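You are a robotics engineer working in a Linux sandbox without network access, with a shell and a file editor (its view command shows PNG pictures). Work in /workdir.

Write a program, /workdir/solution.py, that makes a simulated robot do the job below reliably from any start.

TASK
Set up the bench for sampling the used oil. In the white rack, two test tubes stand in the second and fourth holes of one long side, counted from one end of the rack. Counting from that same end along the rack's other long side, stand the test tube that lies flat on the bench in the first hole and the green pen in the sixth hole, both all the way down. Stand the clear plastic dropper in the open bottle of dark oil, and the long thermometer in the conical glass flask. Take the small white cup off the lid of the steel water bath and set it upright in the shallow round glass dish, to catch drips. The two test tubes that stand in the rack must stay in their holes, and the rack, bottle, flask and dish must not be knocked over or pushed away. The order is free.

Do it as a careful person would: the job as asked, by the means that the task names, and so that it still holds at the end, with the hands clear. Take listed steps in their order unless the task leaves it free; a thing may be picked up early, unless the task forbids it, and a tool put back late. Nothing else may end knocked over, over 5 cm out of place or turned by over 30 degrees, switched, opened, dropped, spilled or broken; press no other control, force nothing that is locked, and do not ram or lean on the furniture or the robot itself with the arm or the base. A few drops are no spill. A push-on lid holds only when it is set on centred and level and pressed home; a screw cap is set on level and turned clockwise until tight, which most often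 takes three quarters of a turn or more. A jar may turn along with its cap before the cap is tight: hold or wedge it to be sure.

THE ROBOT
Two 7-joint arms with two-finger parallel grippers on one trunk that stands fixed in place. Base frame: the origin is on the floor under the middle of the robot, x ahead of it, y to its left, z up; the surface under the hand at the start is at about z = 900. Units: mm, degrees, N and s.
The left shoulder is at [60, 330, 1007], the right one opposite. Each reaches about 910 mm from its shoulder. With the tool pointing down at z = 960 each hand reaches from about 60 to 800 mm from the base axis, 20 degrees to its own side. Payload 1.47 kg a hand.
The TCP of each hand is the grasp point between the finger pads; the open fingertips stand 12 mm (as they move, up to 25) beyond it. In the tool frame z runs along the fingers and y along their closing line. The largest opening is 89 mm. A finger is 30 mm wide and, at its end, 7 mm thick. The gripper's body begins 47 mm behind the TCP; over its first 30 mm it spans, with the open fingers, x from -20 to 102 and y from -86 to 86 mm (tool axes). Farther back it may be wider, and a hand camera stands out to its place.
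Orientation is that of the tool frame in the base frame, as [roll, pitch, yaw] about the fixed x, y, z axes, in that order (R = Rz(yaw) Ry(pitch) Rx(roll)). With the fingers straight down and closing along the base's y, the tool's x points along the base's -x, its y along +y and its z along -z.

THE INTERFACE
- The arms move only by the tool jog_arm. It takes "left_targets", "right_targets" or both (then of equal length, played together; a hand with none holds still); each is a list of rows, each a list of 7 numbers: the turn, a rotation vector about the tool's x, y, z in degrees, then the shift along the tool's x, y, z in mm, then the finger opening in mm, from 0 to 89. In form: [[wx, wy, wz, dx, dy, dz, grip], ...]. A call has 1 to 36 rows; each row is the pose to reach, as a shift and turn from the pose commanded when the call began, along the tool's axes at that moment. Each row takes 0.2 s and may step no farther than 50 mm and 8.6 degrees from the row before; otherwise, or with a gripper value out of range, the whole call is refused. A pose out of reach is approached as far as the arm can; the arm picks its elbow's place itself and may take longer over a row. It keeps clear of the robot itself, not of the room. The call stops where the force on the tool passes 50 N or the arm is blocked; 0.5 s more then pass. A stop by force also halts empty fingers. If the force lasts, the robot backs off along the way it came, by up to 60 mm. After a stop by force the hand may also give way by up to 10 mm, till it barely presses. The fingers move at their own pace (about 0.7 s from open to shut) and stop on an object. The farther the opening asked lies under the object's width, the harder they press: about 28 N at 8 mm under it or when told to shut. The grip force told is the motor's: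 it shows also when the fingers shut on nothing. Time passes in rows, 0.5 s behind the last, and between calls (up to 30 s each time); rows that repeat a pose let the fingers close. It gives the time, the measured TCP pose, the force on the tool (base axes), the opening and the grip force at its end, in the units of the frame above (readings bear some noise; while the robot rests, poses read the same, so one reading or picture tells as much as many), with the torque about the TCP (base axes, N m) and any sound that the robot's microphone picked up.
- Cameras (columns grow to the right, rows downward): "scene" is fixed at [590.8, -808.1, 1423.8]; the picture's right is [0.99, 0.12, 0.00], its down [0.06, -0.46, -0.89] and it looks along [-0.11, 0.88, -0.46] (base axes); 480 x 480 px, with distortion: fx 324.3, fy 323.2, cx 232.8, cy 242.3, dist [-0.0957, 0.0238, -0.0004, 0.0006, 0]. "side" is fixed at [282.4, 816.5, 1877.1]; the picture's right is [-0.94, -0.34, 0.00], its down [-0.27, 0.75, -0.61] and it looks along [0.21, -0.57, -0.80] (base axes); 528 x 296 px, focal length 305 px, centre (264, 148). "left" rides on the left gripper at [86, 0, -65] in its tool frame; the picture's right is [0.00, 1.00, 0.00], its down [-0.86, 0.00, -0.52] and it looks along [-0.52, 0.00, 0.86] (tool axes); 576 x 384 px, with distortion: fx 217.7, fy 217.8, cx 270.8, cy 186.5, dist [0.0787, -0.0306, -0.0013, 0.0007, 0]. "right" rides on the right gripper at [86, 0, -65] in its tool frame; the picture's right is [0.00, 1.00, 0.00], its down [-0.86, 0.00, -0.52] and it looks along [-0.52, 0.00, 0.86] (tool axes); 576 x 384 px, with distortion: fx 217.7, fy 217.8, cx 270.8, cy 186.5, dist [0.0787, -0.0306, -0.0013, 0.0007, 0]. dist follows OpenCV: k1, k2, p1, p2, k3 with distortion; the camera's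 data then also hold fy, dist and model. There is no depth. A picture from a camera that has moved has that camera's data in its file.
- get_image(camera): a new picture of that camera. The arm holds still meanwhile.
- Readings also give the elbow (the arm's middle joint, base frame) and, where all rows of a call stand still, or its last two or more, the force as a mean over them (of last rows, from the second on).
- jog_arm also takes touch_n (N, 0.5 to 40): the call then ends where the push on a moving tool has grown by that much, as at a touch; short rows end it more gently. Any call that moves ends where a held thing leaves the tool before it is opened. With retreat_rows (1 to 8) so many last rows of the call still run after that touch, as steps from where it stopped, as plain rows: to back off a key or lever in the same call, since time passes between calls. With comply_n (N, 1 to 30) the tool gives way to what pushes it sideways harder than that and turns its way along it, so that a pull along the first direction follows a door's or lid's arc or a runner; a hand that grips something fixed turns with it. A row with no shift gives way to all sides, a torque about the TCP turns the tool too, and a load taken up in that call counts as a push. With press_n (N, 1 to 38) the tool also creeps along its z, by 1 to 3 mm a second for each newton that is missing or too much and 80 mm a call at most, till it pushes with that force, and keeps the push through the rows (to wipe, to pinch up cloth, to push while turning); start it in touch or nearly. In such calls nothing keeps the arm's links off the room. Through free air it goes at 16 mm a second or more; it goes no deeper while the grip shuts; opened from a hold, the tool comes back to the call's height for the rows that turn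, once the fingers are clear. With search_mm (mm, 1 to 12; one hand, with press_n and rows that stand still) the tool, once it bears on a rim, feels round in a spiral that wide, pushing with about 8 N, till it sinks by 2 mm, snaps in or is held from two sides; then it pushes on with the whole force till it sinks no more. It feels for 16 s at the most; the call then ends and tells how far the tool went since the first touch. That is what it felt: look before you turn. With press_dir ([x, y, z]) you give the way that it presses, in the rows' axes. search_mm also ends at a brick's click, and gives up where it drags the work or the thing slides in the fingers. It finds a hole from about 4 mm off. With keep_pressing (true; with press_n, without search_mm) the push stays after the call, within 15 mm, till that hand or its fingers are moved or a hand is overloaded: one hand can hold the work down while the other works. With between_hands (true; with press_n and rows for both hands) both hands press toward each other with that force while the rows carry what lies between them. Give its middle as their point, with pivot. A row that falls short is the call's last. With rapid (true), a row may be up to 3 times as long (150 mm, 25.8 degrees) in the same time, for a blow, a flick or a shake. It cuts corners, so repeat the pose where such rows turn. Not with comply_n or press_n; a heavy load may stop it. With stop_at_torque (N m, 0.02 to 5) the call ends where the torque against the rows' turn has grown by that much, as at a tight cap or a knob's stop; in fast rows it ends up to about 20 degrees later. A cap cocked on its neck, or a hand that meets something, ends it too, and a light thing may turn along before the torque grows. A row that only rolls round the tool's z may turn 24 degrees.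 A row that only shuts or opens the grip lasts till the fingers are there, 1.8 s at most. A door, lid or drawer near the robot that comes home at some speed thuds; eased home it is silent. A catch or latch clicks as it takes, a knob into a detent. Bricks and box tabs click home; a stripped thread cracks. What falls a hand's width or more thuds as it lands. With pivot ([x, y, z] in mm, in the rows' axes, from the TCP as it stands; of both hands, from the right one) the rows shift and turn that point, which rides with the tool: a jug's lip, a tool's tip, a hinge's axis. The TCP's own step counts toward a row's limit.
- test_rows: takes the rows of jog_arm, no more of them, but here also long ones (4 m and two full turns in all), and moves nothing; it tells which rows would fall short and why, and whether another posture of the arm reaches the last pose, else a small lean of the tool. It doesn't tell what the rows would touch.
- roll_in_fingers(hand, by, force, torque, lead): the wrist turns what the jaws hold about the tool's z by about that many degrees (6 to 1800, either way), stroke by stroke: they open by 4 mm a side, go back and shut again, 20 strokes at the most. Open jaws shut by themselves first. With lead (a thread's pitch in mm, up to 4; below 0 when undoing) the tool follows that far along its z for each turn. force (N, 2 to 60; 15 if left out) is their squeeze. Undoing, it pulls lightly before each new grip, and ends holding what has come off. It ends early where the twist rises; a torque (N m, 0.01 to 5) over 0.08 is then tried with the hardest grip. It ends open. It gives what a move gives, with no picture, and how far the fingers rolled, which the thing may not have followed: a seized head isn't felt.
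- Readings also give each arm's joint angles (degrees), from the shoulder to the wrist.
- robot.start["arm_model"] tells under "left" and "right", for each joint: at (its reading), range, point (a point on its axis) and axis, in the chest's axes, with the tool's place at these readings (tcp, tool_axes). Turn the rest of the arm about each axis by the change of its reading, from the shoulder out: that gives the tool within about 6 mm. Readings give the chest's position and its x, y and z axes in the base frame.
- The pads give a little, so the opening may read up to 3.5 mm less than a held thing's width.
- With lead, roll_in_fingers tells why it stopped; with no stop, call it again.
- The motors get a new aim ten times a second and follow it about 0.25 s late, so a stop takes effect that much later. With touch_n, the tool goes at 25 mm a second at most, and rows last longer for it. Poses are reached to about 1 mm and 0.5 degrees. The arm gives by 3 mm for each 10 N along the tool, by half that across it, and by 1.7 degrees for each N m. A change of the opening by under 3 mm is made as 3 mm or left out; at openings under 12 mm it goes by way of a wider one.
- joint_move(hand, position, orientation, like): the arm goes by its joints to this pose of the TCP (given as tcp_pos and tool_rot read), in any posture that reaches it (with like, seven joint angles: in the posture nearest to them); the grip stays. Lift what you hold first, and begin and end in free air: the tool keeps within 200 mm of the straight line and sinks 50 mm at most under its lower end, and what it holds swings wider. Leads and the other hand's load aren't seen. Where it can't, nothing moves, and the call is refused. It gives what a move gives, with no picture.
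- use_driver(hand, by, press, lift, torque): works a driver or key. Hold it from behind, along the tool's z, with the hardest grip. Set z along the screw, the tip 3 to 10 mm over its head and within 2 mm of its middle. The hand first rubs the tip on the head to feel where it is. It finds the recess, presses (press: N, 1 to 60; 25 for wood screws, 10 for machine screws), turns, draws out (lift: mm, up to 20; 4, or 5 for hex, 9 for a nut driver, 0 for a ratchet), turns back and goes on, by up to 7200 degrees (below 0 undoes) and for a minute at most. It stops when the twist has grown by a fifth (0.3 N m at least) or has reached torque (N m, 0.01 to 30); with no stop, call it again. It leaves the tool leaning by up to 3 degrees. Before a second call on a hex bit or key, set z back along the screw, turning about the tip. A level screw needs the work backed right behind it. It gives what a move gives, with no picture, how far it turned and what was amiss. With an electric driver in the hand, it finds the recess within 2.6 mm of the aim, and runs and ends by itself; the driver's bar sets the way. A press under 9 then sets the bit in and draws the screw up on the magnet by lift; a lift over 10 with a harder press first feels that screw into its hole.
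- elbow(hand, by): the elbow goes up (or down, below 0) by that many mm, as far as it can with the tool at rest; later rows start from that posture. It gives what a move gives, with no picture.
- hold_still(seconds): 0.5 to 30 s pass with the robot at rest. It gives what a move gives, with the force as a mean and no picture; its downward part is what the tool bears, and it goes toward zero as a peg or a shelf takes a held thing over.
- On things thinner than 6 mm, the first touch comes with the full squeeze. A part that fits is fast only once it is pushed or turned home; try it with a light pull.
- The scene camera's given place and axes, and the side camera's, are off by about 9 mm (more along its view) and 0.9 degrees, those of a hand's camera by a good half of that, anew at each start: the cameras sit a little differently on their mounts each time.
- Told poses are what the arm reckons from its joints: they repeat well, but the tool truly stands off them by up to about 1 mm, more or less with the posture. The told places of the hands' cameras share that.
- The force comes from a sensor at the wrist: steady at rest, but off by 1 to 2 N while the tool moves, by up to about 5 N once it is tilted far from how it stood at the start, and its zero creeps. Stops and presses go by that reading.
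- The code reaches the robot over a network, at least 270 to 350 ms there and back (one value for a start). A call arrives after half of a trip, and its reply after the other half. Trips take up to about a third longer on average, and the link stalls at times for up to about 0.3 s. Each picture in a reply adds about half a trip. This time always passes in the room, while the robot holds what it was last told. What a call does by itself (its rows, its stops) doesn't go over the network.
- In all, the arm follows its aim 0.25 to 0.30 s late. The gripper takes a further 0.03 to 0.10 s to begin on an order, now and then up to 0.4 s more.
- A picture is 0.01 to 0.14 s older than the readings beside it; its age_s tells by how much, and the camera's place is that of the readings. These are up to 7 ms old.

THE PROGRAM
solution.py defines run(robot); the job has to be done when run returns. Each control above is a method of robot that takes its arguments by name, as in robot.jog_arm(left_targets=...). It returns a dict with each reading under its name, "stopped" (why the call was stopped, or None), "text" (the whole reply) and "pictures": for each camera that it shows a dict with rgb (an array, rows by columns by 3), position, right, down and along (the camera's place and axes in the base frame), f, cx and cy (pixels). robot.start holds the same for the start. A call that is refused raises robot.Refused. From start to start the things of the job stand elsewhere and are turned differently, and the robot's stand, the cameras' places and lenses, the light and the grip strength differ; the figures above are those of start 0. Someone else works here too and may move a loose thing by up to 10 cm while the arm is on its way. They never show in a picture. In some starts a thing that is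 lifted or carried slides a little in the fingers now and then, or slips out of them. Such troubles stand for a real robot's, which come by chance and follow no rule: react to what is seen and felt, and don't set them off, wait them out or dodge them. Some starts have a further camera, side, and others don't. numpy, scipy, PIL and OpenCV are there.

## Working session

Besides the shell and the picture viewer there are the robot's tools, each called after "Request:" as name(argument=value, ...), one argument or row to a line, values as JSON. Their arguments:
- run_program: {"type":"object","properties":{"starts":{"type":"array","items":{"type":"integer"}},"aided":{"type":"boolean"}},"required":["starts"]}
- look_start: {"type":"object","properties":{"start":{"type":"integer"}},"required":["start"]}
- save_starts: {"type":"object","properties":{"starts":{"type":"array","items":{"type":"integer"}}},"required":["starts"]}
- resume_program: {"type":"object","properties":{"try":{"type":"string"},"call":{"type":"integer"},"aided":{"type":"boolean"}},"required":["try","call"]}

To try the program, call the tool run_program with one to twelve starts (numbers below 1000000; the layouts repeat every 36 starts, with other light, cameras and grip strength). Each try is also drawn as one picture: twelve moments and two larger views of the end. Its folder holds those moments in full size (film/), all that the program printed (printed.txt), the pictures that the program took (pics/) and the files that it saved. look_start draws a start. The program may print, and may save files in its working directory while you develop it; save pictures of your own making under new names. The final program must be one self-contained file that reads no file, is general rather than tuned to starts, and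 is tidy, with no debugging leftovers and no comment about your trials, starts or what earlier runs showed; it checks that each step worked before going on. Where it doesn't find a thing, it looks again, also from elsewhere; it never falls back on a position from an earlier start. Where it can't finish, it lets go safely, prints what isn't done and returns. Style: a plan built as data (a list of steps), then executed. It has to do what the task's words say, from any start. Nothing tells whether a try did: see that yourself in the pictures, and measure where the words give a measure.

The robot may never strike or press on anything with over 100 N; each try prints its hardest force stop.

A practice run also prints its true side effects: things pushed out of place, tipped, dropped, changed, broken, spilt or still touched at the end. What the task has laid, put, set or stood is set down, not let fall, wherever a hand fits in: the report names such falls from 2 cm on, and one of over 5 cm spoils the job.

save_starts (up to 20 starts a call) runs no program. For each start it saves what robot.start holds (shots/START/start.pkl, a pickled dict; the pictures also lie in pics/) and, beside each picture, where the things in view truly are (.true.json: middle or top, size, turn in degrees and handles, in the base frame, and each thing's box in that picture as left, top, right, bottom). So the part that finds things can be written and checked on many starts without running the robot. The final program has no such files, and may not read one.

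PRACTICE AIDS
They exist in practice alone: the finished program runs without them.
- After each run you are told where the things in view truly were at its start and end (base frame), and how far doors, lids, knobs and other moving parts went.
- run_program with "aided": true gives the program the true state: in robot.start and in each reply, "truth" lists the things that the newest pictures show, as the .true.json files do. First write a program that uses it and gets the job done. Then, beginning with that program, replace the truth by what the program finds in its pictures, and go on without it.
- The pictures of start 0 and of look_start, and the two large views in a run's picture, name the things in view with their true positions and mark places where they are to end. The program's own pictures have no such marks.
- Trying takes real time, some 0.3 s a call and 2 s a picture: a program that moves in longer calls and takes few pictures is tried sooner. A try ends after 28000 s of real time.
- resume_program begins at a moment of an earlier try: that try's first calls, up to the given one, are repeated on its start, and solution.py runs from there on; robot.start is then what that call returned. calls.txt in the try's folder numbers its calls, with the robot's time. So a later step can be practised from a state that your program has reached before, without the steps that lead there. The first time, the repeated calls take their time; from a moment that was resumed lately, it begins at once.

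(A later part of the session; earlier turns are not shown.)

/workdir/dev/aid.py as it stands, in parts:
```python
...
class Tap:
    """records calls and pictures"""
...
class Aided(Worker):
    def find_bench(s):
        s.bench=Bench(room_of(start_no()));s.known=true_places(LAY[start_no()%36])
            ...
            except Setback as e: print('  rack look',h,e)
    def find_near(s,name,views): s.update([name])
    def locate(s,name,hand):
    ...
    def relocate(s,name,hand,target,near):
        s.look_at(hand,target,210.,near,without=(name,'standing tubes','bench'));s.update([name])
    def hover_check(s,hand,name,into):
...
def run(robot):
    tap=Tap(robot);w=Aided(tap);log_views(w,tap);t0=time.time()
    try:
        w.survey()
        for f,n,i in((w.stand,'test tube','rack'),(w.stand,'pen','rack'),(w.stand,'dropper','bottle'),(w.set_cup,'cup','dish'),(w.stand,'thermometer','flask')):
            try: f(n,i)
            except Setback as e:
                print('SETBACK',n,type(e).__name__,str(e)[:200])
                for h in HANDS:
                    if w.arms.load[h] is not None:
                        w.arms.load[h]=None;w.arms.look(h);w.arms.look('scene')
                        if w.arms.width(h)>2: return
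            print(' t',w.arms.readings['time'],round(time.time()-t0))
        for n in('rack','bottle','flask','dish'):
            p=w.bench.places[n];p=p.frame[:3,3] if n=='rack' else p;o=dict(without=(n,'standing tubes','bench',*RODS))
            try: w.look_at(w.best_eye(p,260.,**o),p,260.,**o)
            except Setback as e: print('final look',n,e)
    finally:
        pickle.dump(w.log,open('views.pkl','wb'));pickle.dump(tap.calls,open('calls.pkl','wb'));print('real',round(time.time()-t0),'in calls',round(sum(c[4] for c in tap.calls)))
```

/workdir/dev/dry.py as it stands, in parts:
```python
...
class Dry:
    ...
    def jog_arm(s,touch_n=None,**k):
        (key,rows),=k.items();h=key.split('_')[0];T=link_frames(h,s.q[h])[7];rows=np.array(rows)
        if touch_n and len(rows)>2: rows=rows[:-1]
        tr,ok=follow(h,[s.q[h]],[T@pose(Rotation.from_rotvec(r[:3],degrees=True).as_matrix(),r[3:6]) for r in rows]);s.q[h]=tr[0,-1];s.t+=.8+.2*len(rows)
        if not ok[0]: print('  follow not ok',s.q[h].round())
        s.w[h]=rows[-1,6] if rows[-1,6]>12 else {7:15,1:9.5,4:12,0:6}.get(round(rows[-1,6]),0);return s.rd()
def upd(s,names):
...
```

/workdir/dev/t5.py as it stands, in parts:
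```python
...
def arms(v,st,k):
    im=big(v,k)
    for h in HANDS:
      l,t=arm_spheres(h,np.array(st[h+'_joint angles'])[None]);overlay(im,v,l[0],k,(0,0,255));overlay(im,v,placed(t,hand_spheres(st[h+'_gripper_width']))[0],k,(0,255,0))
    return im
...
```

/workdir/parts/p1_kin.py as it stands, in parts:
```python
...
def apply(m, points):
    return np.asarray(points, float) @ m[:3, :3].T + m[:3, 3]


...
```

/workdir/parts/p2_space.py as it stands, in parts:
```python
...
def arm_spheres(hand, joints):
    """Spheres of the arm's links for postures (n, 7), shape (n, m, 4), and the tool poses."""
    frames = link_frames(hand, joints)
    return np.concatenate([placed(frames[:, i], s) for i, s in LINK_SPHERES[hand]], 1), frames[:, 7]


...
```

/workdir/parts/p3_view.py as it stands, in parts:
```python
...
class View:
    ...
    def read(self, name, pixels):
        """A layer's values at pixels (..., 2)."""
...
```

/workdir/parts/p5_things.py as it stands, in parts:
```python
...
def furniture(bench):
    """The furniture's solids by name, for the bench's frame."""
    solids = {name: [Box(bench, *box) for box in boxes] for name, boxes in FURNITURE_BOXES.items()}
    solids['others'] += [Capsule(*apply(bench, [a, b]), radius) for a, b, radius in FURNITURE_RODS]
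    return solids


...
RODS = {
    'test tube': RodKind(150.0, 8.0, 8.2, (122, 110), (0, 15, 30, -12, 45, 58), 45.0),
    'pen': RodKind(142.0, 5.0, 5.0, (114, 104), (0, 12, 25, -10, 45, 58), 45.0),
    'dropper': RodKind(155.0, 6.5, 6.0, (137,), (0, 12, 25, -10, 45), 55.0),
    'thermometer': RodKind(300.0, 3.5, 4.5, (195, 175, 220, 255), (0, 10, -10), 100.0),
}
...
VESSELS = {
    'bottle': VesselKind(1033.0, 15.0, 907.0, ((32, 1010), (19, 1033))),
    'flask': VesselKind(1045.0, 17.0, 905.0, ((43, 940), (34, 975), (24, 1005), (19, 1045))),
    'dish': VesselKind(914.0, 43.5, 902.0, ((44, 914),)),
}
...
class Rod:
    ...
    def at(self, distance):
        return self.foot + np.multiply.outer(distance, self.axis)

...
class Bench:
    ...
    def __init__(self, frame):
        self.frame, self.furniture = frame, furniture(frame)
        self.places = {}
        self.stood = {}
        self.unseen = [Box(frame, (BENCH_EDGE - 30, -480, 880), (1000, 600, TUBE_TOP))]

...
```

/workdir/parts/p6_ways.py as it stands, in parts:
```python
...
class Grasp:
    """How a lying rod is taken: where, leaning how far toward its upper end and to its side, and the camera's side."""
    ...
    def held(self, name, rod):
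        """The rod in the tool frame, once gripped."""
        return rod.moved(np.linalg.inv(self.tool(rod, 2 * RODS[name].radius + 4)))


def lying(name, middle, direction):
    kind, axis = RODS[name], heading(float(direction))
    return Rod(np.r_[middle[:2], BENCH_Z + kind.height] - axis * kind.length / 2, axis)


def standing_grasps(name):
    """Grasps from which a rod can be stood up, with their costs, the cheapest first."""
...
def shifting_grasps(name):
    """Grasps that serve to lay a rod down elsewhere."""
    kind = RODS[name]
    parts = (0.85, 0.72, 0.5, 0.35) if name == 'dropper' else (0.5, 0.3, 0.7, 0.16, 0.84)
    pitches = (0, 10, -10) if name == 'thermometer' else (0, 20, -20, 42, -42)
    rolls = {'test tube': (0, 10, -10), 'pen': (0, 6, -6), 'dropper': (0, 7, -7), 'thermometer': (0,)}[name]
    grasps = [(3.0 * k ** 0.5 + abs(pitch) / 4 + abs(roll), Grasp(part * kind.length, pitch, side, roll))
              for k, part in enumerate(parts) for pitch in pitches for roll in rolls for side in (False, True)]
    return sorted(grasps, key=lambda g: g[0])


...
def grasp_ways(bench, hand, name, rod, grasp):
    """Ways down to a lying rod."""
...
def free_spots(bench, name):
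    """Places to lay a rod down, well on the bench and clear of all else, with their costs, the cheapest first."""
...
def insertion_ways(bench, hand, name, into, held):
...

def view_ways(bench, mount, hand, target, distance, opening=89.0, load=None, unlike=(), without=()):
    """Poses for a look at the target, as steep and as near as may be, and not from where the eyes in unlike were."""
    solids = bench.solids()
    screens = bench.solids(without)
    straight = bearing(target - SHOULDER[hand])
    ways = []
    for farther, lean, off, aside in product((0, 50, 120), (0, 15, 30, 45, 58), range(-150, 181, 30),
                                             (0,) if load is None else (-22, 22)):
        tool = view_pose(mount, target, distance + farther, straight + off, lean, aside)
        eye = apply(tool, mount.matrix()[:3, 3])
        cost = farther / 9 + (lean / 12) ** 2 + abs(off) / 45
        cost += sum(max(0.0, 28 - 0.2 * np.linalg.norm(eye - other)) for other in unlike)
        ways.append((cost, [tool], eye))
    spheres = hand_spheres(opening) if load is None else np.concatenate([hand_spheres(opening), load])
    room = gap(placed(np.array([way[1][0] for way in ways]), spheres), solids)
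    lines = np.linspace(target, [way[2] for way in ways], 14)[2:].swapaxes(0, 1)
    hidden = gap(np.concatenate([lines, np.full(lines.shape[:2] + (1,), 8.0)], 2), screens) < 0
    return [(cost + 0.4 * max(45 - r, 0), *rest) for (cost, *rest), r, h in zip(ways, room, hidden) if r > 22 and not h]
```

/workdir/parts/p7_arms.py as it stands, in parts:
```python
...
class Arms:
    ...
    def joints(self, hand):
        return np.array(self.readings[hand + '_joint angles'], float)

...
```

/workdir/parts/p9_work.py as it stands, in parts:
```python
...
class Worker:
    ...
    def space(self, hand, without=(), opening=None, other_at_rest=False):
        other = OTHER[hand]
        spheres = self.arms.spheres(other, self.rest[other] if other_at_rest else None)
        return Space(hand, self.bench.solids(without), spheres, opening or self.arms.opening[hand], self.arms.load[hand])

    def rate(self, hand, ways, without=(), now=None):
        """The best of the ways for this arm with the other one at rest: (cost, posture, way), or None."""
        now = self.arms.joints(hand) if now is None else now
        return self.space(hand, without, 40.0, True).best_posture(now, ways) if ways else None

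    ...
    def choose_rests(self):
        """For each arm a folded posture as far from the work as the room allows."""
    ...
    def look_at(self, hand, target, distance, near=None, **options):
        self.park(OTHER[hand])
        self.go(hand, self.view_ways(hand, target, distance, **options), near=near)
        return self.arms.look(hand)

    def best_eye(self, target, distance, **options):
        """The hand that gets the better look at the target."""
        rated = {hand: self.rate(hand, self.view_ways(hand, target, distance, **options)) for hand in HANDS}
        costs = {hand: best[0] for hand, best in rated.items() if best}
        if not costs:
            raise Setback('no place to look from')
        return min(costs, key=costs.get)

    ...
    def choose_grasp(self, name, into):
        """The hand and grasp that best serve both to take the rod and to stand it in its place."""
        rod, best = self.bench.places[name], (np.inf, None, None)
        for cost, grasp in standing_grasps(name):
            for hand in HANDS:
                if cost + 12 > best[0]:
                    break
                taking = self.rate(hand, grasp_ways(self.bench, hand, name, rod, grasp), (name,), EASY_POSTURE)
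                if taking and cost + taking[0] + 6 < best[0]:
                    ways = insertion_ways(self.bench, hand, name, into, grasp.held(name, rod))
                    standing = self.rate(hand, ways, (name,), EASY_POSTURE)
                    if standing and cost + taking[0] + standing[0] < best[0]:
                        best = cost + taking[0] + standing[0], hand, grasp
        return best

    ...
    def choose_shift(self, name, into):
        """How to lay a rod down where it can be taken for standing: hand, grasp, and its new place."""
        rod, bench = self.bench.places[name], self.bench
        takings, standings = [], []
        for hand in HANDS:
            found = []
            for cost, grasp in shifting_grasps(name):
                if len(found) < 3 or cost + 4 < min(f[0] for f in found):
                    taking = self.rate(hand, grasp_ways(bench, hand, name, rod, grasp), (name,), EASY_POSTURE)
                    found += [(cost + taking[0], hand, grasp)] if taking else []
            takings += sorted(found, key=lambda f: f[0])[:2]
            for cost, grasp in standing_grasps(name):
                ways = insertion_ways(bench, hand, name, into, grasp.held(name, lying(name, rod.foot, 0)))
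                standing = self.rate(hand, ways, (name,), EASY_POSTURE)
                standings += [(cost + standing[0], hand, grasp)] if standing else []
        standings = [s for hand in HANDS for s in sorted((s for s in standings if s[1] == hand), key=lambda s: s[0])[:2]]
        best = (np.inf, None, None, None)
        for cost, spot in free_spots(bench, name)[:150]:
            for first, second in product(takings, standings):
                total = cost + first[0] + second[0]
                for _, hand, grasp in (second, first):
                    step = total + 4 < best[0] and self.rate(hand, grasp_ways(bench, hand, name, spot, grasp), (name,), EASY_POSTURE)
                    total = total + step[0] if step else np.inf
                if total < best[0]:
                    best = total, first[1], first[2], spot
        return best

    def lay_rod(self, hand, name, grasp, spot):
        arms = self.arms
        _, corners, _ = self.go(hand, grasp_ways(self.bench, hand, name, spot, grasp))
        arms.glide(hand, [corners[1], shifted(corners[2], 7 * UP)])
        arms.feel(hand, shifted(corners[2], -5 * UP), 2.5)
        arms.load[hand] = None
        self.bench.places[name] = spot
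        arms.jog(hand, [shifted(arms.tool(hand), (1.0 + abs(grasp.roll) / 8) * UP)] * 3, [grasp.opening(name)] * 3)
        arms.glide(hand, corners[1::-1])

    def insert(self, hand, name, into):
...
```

View /workdir/dev/b.png

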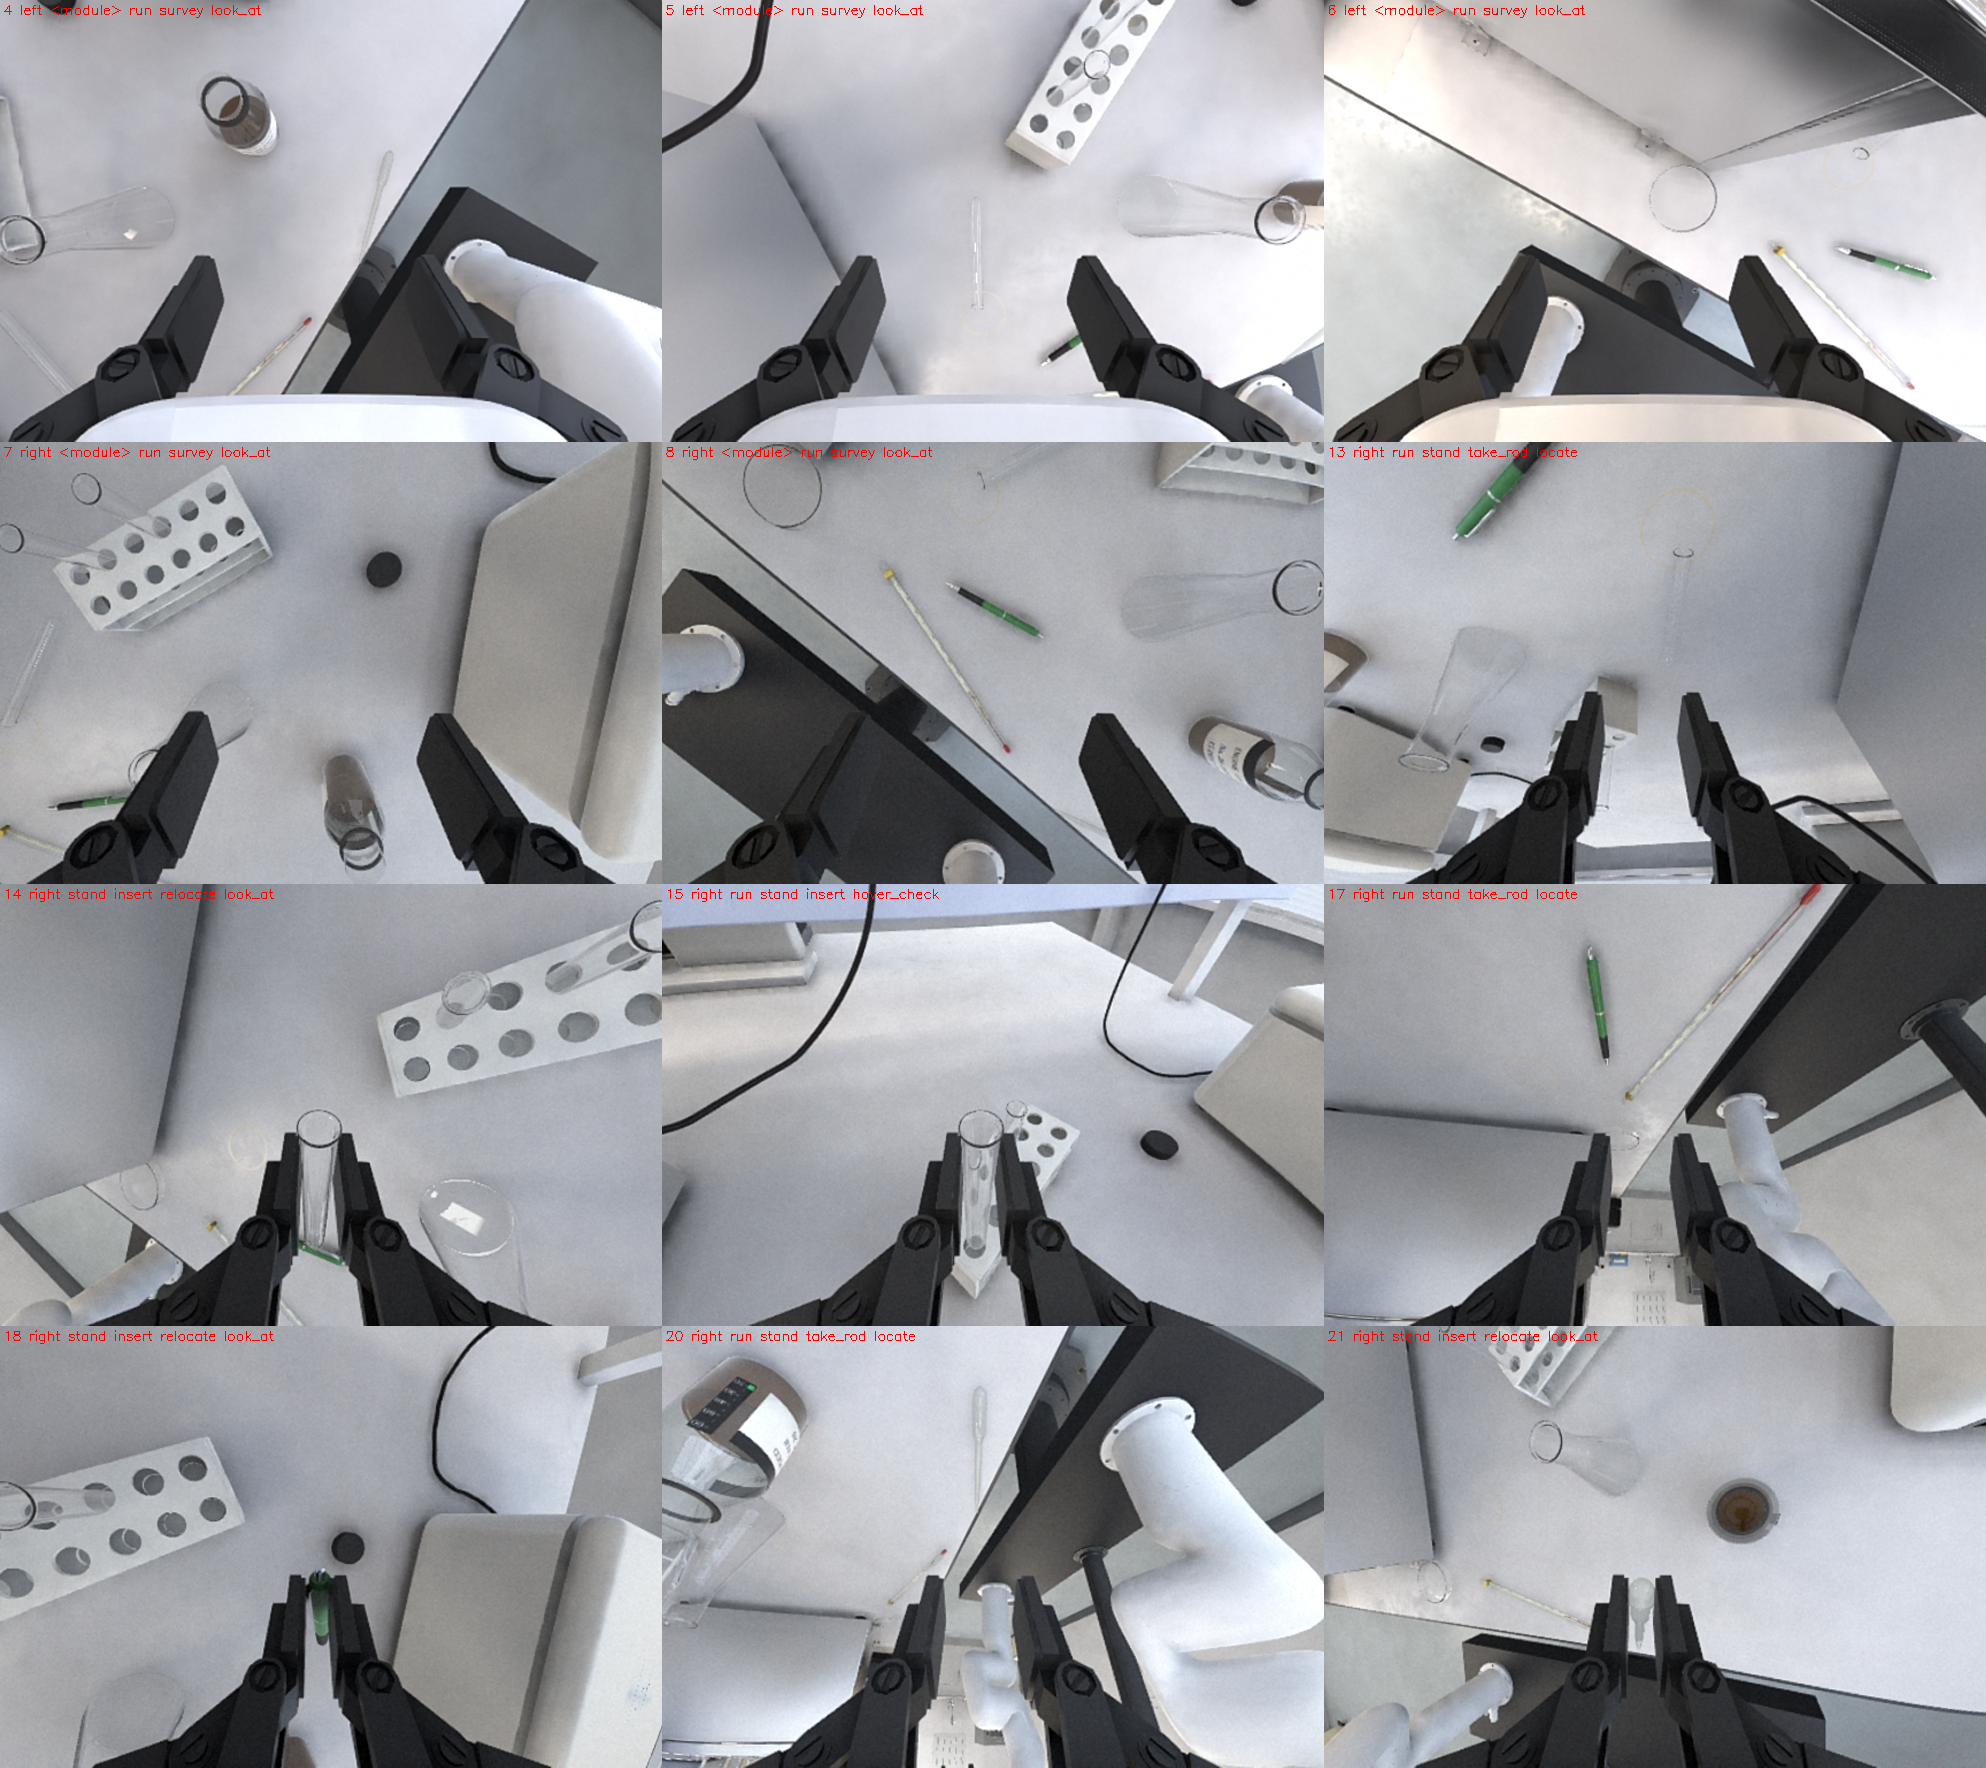

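View /workdir/dev/a.png

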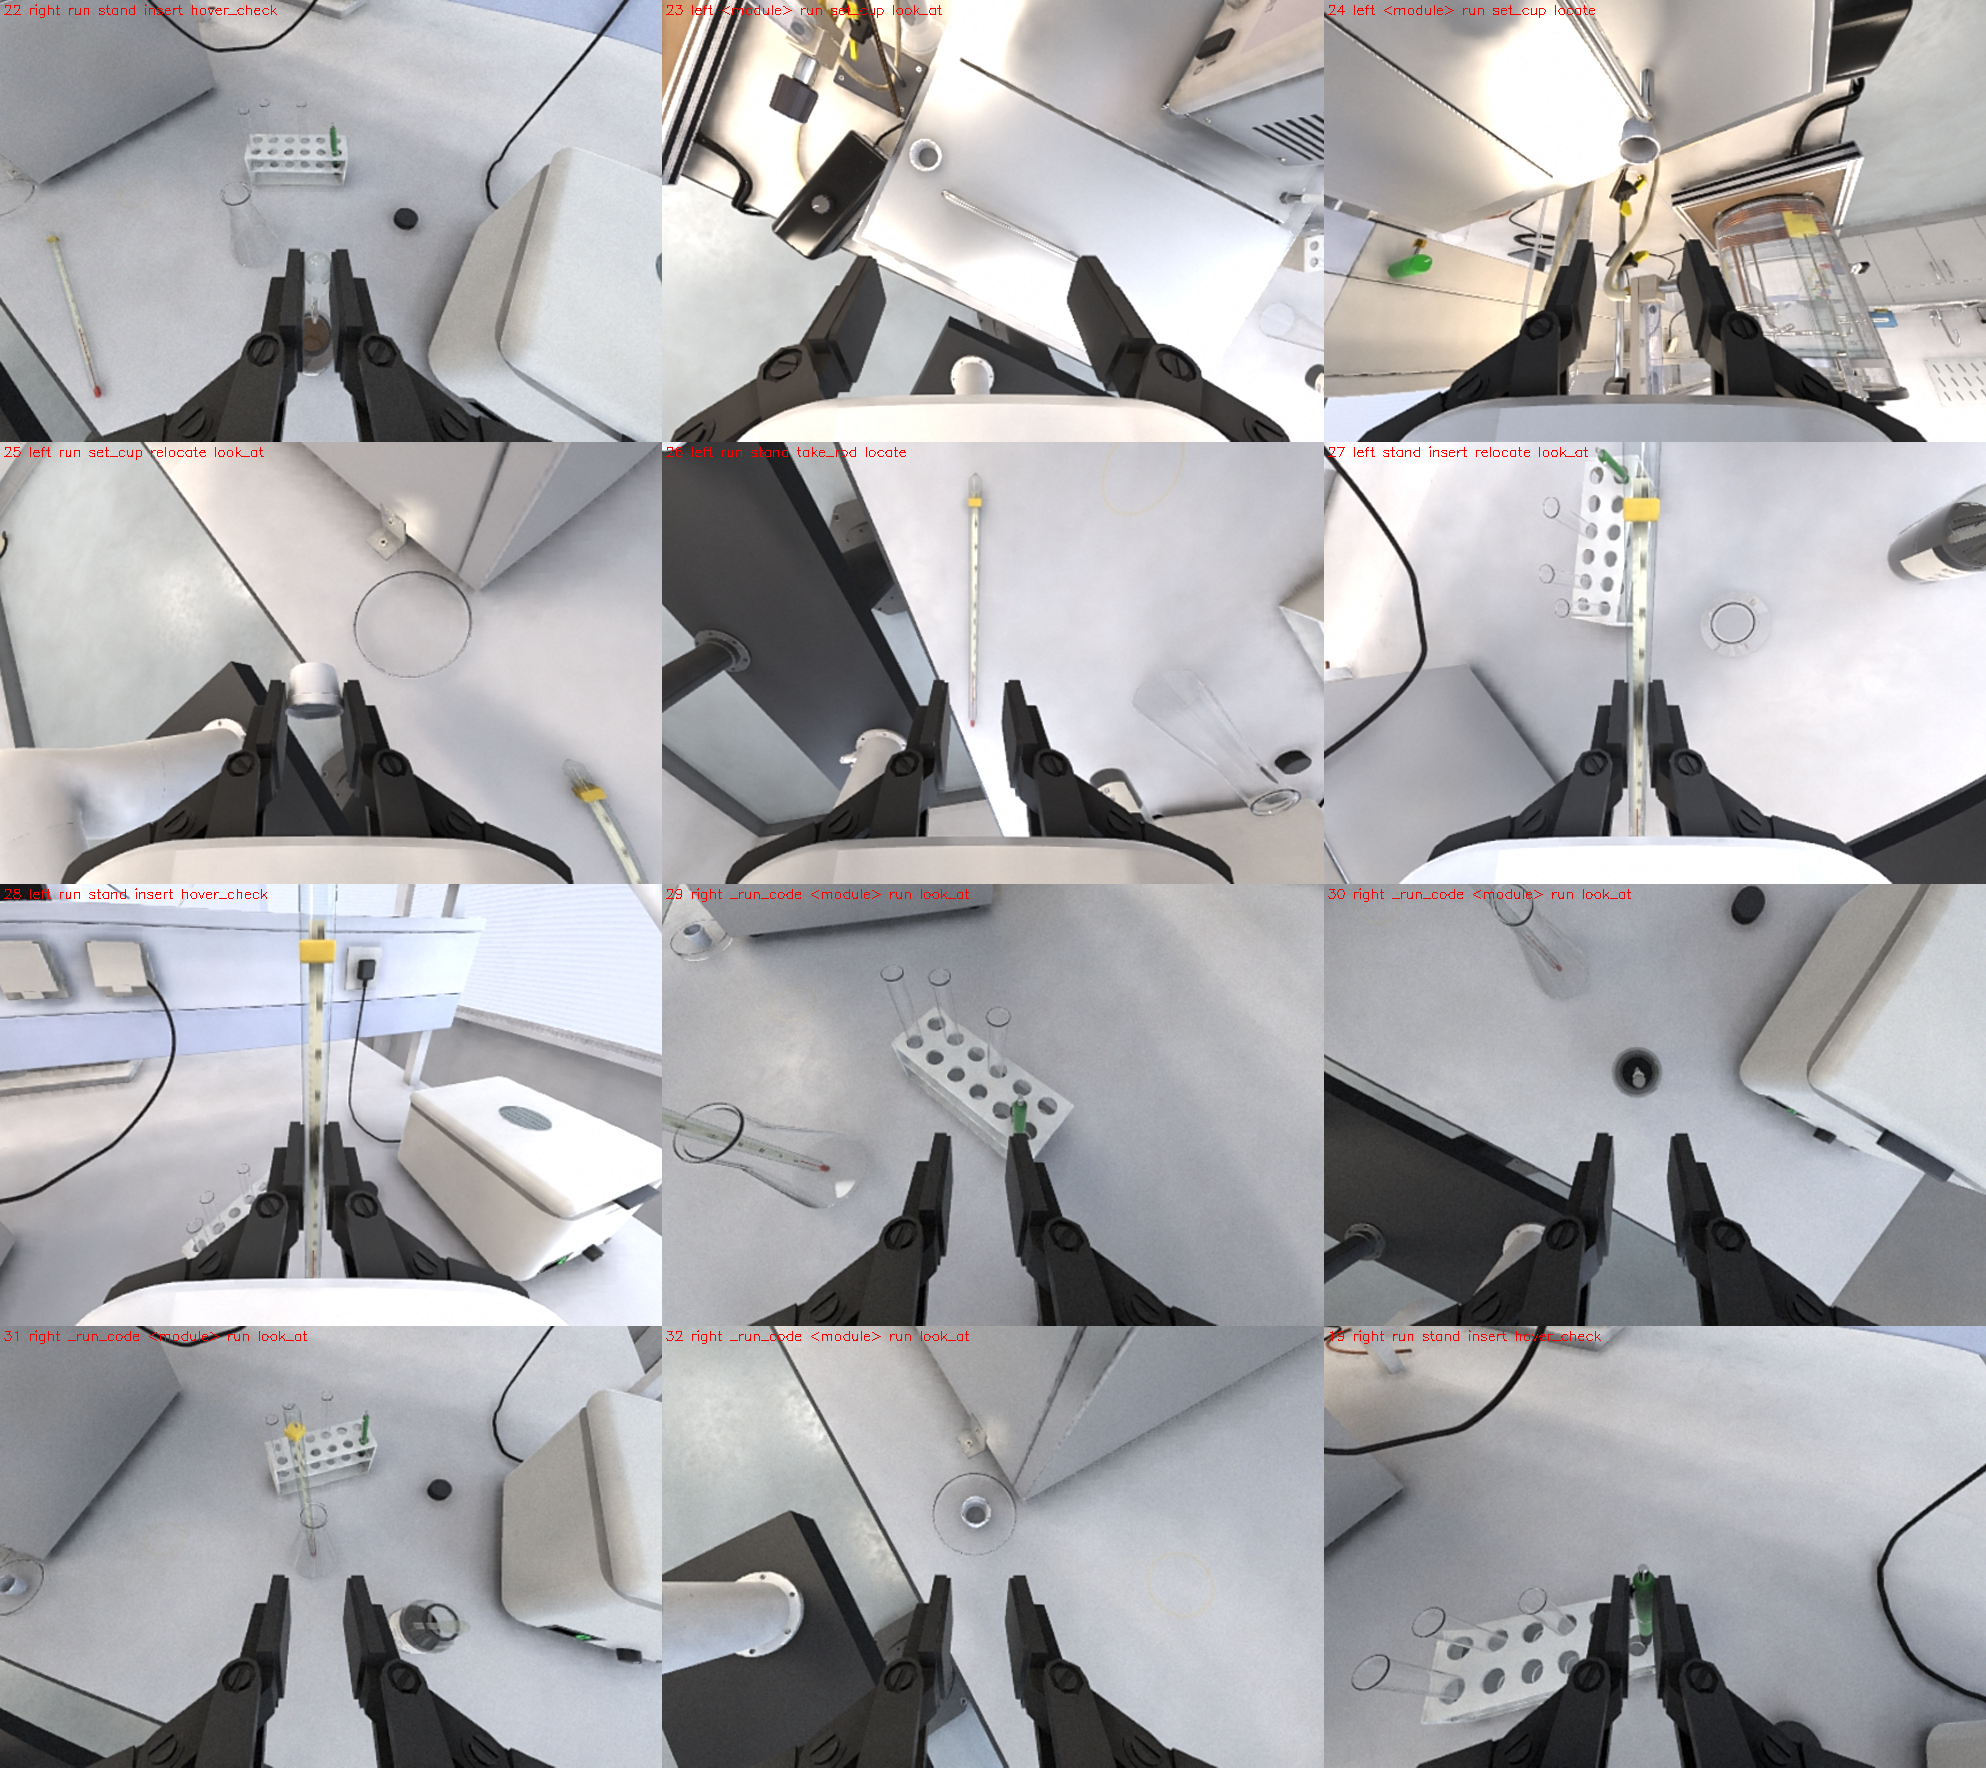

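```bash
cd /workdir/parts; python - <<'EOF'
s=open('p5_things.py').read()
s=s.replace("142.0, 5.0, 5.0,","142.0, 6.0, 5.0,").replace("300.0, 3.5, 4.5,","300.0, 5.5, 5.4,").replace("155.0, 6.5, 6.0,","155.0, 6.5, 6.5,").replace("(0, 10, -10), 100.0","(0, 12, -10, 24), 100.0")
s=s.replace("15.0, 907.0,","15.0, 903.5,").replace("17.0, 905.0,","17.0, 903.5,").replace("43.5, 902.0,","43.5, 904.5,")
open('p5_things.py','w').write(s)
s=open('p9_work.py').read()
a=s.index("        standings = [s for hand in HANDS");b=s.index("    def lay_rod")
s=s[:a]+'''        standings = [s for hand in HANDS for s in sorted((s for s in standings if s[1] == hand), key=lambda s: s[0])[:2]]

        def cheapest(options, spot):
            best = (np.inf, None, None)
            for cost, hand, grasp in sorted(options, key=lambda option: option[0]):
                if cost + 8 < best[0]:
                    step = self.rate(hand, grasp_ways(bench, hand, name, spot, grasp)[:2], (name,), EASY_POSTURE)
                    if step and cost + step[0] < best[0]:
                        best = cost + step[0], hand, grasp
            return best

        plans = []
        for cost, spot in free_spots(bench, name)[:400] if takings and standings else ():
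            second = cheapest(standings, spot)
            first = cheapest(takings, spot) if second[1] else second
            if first[1]:
                plans.append((cost + first[0] + second[0], first[1], first[2], spot))
                if len(plans) == 14:
                    break
        return min(plans, key=lambda plan: plan[0], default=(np.inf, None, None, None))

'''+s[b:]
s=s.replace('''            for cost, grasp in standing_grasps(name):
                ways = insertion_ways(bench, hand, name, into, grasp.held(name, lying(name, rod.foot, 0)))
''','''            for cost, grasp in standing_grasps(name):
                if sum(s[1] == hand and s[0] < cost + 10 for s in standings) > 1:
                    break
                ways = insertion_ways(bench, hand, name, into, grasp.held(name, lying(name, rod.foot, 0)))
''')
open('p9_work.py','w').write(s)
s=open('p6_ways.py').read()
s=s.replace("(0, 10, -10) if name == 'thermometer'","(0, 15, -15) if name == 'thermometer'").replace("'thermometer': (0,)}","'thermometer': (0, 6, -6)}")
open('p6_ways.py','w').write(s)
s=open('../dev/dry.py').read()
s=s.replace("{7:15,1:9.5,4:12,0:6}","{7:16,3:12,4:13,2:11}");open('../dev/dry.py','w').write(s)
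s=open('../dev/aid.py').read()
s=s.replace("""    def find_near(""","""        for n in('test tube','dropper','bottle','flask'):
            p=s.bench.places[n];p=p.at(75) if n in RODS else p;o=dict(without=(n,'bench'),least_lean=0 if n in RODS else 25)
            try: s.look_at(s.best_eye(p,220.,**o),p,220.,**o)
            except Setback as e: print('  extra look',n,e)
    def find_near(""").replace("without=(name,'standing tubes','bench'));","without=(name,'standing tubes','bench'),least_lean=25 if name in('bottle','flask') else 0);").replace("without=(n,'standing tubes','bench',*RODS))","without=(n,'standing tubes','bench',*RODS),least_lean=25)")
open('../dev/aid.py','w').write(s)
s=open('p6_ways.py').read()
s=s.replace("unlike=(), without=()):","unlike=(), without=(), least_lean=0):").replace("cost = farther / 9 + (lean / 12) ** 2 + abs(off) / 45","cost = farther / 9 + ((lean - least_lean) / 12) ** 2 + abs(off) / 45 + max(least_lean - lean, 0)")
open('p6_ways.py','w').write(s)
EOF
cd ../dev; export OMP_NUM_THREADS=1; (timeout 570 python dry.py "[0,2,5,7,8,13,15,16,17]" > o1.txt 2>&1 &  timeout 570 python dry.py "[18,21,22,23,25,26,27,28,32]" > o2.txt 2>&1; wait); cat o1.txt o2.txt | grep -v "left to go\|^ t \|cup width" | sed 's/Grasp(grip=//; s/pitch=//; s/camera_at_foot=//; s/Rod(foot.*//' | tr '\n' '|' | sed 's/==/\n/g'
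```

```text
 0|shift 36.06932941402314 left 75.0, -20, True, roll=0) |test tube 21 right 110, 0, False, roll=0.0)|pen 19 left 114, 25, False, roll=0.0)|dropper 22 right 137, 0, False, roll=0.0)|cup left 45|thermometer 16 right 195, 12, False, roll=0.0)|real 25 in calls 0|
 2|test tube 59 right 122, -12, False, roll=0.0)|shift 39.99770789325046 right 75.0, 0, True, roll=0) |test tube 27 right 122, 0, False, roll=0.0)|shift 40.25913868170786 right 42.6, 0, True, roll=0) |pen 18 left 114, 12, False, roll=0.0)|dropper 21 right 137, 0, False, roll=0.0)|cup left 45|thermometer 12 left 195, 0, False, roll=0.0)|real 28 in calls 0|
 5|test tube 22 right 110, 0, False, roll=0.0)|pen 35 right 104, 0, False, roll=0.0)|shift 36.96857413258609 right 77.5, 0, True, roll=0) |dropper 21 right 137, 0, False, roll=0.0)|cup left -30|thermometer 13 right 195, 12, False, roll=0.0)|real 27 in calls 0|
 7|test tube 16 right 122, 0, False, roll=0.0)|shift 35.06105617196197 right 71.0, 0, True, roll=0) |pen 18 right 114, 25, False, roll=0.0)|dropper 19 right 137, 0, False, roll=0.0)|cup left 45|thermometer 16 right 175, 0, False, roll=0.0)|real 19 in calls 0|
 8|shift 42.949326382524006 left 45.0, 20, False, roll=0) |test tube 15 left 122, 0, False, roll=0.0)|pen 14 right 114, 0, False, roll=0.0)|dropper 33 right 137, -10, False, roll=0.0)|cup left 45|thermometer 13 right 195, 12, False, roll=0.0)|real 22 in calls 0|
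 13|test tube 14 left 122, 0, False, roll=0.0)|shift 30.21009291290109 right 71.0, -20, False, roll=0) |pen 16 right 114, 12, False, roll=0.0)|dropper 31 right 137, 25, False, roll=0.0)|cup left 45|thermometer 15 right 195, 0, False, roll=0.0)|real 19 in calls 0|
 15|real 4 in calls 0|Traceback (most recent call last):|  File "/workdir/dev/dry.py", line 31, in <module>|    aid.start_no=lambda:n;print('
',n,flush=True);run(Dry(n))|                                                   ~~~^^^^^^^^|  File "/workdir/dev/aid.py", line 60, in run|    w.survey()|    ~~~~~~~~^^|  File "/workdir/parts/p9_work.py", line 79, in survey|    views += [self.look_at(hand, spot, 330.0, without=('unseen', 'bench'))|              ~~~~~~~~~~~~^^^^^^^^^^^^^^^^^^^^^^^^^^^^^^^^^^^^^^^^^^^^^^^^|  File "/workdir/parts/p9_work.py", line 60, in look_at|    self.park(OTHER[hand])|    ~~~~~~~~~^^^^^^^^^^^^^|  File "/workdir/parts/p9_work.py", line 51, in park|    raise Setback('no free way for the arm')|lib.Setback: no free way for the arm|
 18|test tube 18 left 122, 15, False, roll=0.0)|shift 32.15299434553926 right 71.0, -20, True, roll=0) |pen 14 right 114, 0, False, roll=0.0)|dropper 21 right 137, 0, False, roll=0.0)|cup left 45|thermometer 16 right 195, 12, False, roll=0.0)|real 22 in calls 0|
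 21|test tube 18 right 122, 0, False, roll=0.0)|shift 50.33973814812508 right 71.0, 0, True, roll=-6) |pen 19 right 114, 12, False, roll=0.0)|dropper 37 right 137, 45, True, roll=0.0)|cup left -30|thermometer 21 right 195, 12, False, roll=0.0)|real 30 in calls 0|
 22|shift 42.18676857266588 right 75.0, -20, False, roll=0) |test tube 28 left 122, 0, False, roll=0.0)|shift 34.33458594508856 right 42.6, -20, False, roll=0) |pen 15 right 114, 12, False, roll=0.0)|dropper 15 right 137, 12, False, roll=0.0)|cup left 45|thermometer 28 right 195, 24, False, roll=0.0)|real 31 in calls 0|
 23|test tube 24 left 122, 0, False, roll=0.0)|pen 13 right 114, 0, False, roll=0.0)|shift 30.723673569967467 right 54.25, 0, False, roll=0) |dropper 17 left 137, 12, False, roll=0.0)|cup left 45|thermometer 27 right 255, 12, False, roll=0.0)|real 27 in calls 0|
 25|shift 72.09730467574215 right 75.0, 0, True, roll=-10) |test tube 42 left 110, 15, False, roll=0.0)|pen 18 right 114, 0, False, roll=0.0)|dropper 22 right 137, 0, False, roll=0.0)|cup left -30|thermometer 19 right 195, 0, False, roll=0.0)|real 32 in calls 0|
 26|real 5 in calls 0|Traceback (most recent call last):|  File "/workdir/dev/dry.py", line 31, in <module>|    aid.start_no=lambda:n;print('
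',n,flush=True);run(Dry(n))|                                                   ~~~^^^^^^^^|  File "/workdir/dev/aid.py", line 60, in run|    w.survey()|    ~~~~~~~~^^|  File "/workdir/parts/p9_work.py", line 79, in survey|    views += [self.look_at(hand, spot, 330.0, without=('unseen', 'bench'))|              ~~~~~~~~~~~~^^^^^^^^^^^^^^^^^^^^^^^^^^^^^^^^^^^^^^^^^^^^^^^^|  File "/workdir/parts/p9_work.py", line 60, in look_at|    self.park(OTHER[hand])|    ~~~~~~~~~^^^^^^^^^^^^^|  File "/workdir/parts/p9_work.py", line 51, in park|    raise Setback('no free way for the arm')|lib.Setback: no free way for the arm|
```

```bash
cd /workdir/dev; sed -i 's/(BENCH_EDGE - 30, -480, 880), (1000, 600, TUBE_TOP)/(BENCH_EDGE + 90, -480, 880), (1000, 300, TUBE_TOP)/' ../parts/p5_things.py; cat > t18.py <<'EOF'
from dry import *
for n in(15,16,26,32,20,34):
    aid.start_no=lambda:n
    w=Aided(Tap(Dry(n)));w.find_bench();w.choose_rests()
    for h in HANDS:
        sp=w.space(h);q=w.arms.joints(h)
        l,t=arm_spheres(h,q[None]);mv=l[:,BASE_COLUMN:]
        print(n,h,apply(np.linalg.inv(w.bench.frame),SHOULDER[h]).round(),w.rest[h],sp.gap(q),sp.gap(w.rest[h]),{k:int(gap(mv,v)[0]) for k,v in w.bench.furniture.items()},gap(mv,TRUNK))
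EOF
python t18.py
```

```text
15 left [ 226.  341. 1007.] [-60. -45.   0.  95.   0. 125.   0.] [70.88] [66.03] {'bench': 78, 'bath': 70, 'others': 138} [203.25]
15 right [-240. -125. 1007.] [-60. -30.   0.  95.   0. 110.   0.] [102.77] [131.2] {'bench': 501, 'bath': 730, 'others': 661} [192.65]
16 left [ 226.  241. 1007.] [-60. -45.   0.  95.   0. 125.   0.] [5.1] [66.03] {'bench': 78, 'bath': 5, 'others': 127} [208.]
16 right [-240. -226. 1007.] [-60. -30.   0.  95.   0. 110.   0.] [110.76] [131.2] {'bench': 467, 'bath': 517, 'others': 502} [110.76]
26 left [-240.  375. 1007.] [-60. -30.   0.  95.   0. 110.   0.] [84.95] [131.2] {'bench': 469, 'bath': 292, 'others': 389} [109.62]
26 right [ 226.  -91. 1007.] [-60. -45.   0.  95.   0. 125.   0.] [78.8] [66.03] {'bench': 78, 'bath': 364, 'others': 316} [173.32]
32 left [-291.  376. 1007.] [-60. -30.   0.  95.   0. 110.   0.] [108.72] [131.2] {'bench': 480, 'bath': 330, 'others': 428} [108.72]
32 right [ 176.  -91. 1007.] [-120.  -30.    0.   95.    0.  110.    0.] [101.65] [64.79] {'bench': 101, 'bath': 326, 'others': 371} [111.95]
20 left [ 160.  230. 1007.] [-110.  -30.    0.   95.    0.  110.    0.] [104.05] [73.77] {'bench': 126, 'bath': 240, 'others': 345} [153.81]
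20 right [ 160. -430. 1007.] [-110.  -30.    0.   95.    0.  110.    0.] [104.05] [73.77] {'bench': 126, 'bath': 522, 'others': 330} [169.78]
34 left [ 110.  180. 1007.] [-100.  -30.    0.   95.    0.  110.    0.] [106.35] [102.79] {'bench': 168, 'bath': 280, 'others': 375} [193.95]
34 right [ 110. -480. 1007.] [-90. -30.   0.  95.   0. 110.   0.] [126.16] [103.08] {'bench': 168, 'bath': 551, 'others': 332} [153.46]
```

```bash
cd /workdir/dev; cat > dr.sh <<'EOF'
export OMP_NUM_THREADS=1; (timeout 570 python ${3:-dry.py} "$1" > o1.txt 2>&1 &  timeout 570 python ${3:-dry.py} "$2" > o2.txt 2>&1; wait); cat o1.txt o2.txt | grep -v "left to go\|^ t \|cup width" | sed 's/Grasp(grip=//; s/pitch=//; s/camera_at_foot=//; s/Rod(foot.*//; s/\(\.[0-9]\)[0-9]*/\1/g; s/, False//; s/, roll=0.0)//; s/ in calls 0//' | tr '\n' '|' | sed 's/==/\n/g'
EOF
sh dr.sh "[15,16,27]" "[26,28,32]"
```

```text
 15|test tube 33 left 122, 0|pen 26 left 114, 25|dropper 24 left 137, 25|cup left 45|thermometer 31 left 175, 0|real 21|
 16|test tube 28 left 122, 0|pen 15 left 114, 0|dropper 19 left 137, 12|cup left -30|thermometer 21 left 195, 0|real 18|
 27|shift 60.5 right 45.0, -20, roll=10) |test tube 22 right 122, 0|pen 16 right 114, 0|dropper 20 right 137, 0|cup left -30|thermometer 17 right 195, 12|real 30|
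 26|test tube 34 right 122, 0|pen 26 right 114, 25|dropper 55 right 137, -10|shift 75.2 right 131.7, -20, roll=0) |cup None None|SETBACK cup Setback no way to take the cup|thermometer 61 right 175, 24|shift 58.6 right 48.0, -15, True, roll=0) |thermometer 33 right 195, 24|real 74|
 28|test tube 20 left 122, 0|pen 25 right 114, 25|shift 44.3 right 111.6, 0, True, roll=0) |dropper 26 right 137, 25|cup left -30|thermometer 30 right 195, 12|real 36|
 32|shift 40.4 right 75.0, 0, roll=10) |test tube 18 right 122, 0|pen 38 right 104, 0|shift 48.9 right 131.7, 0, True, roll=0) |dropper 26 right 137, 0|cup None None|SETBACK cup Setback no way to take the cup|thermometer 40 right 255, 24|real 36|
```

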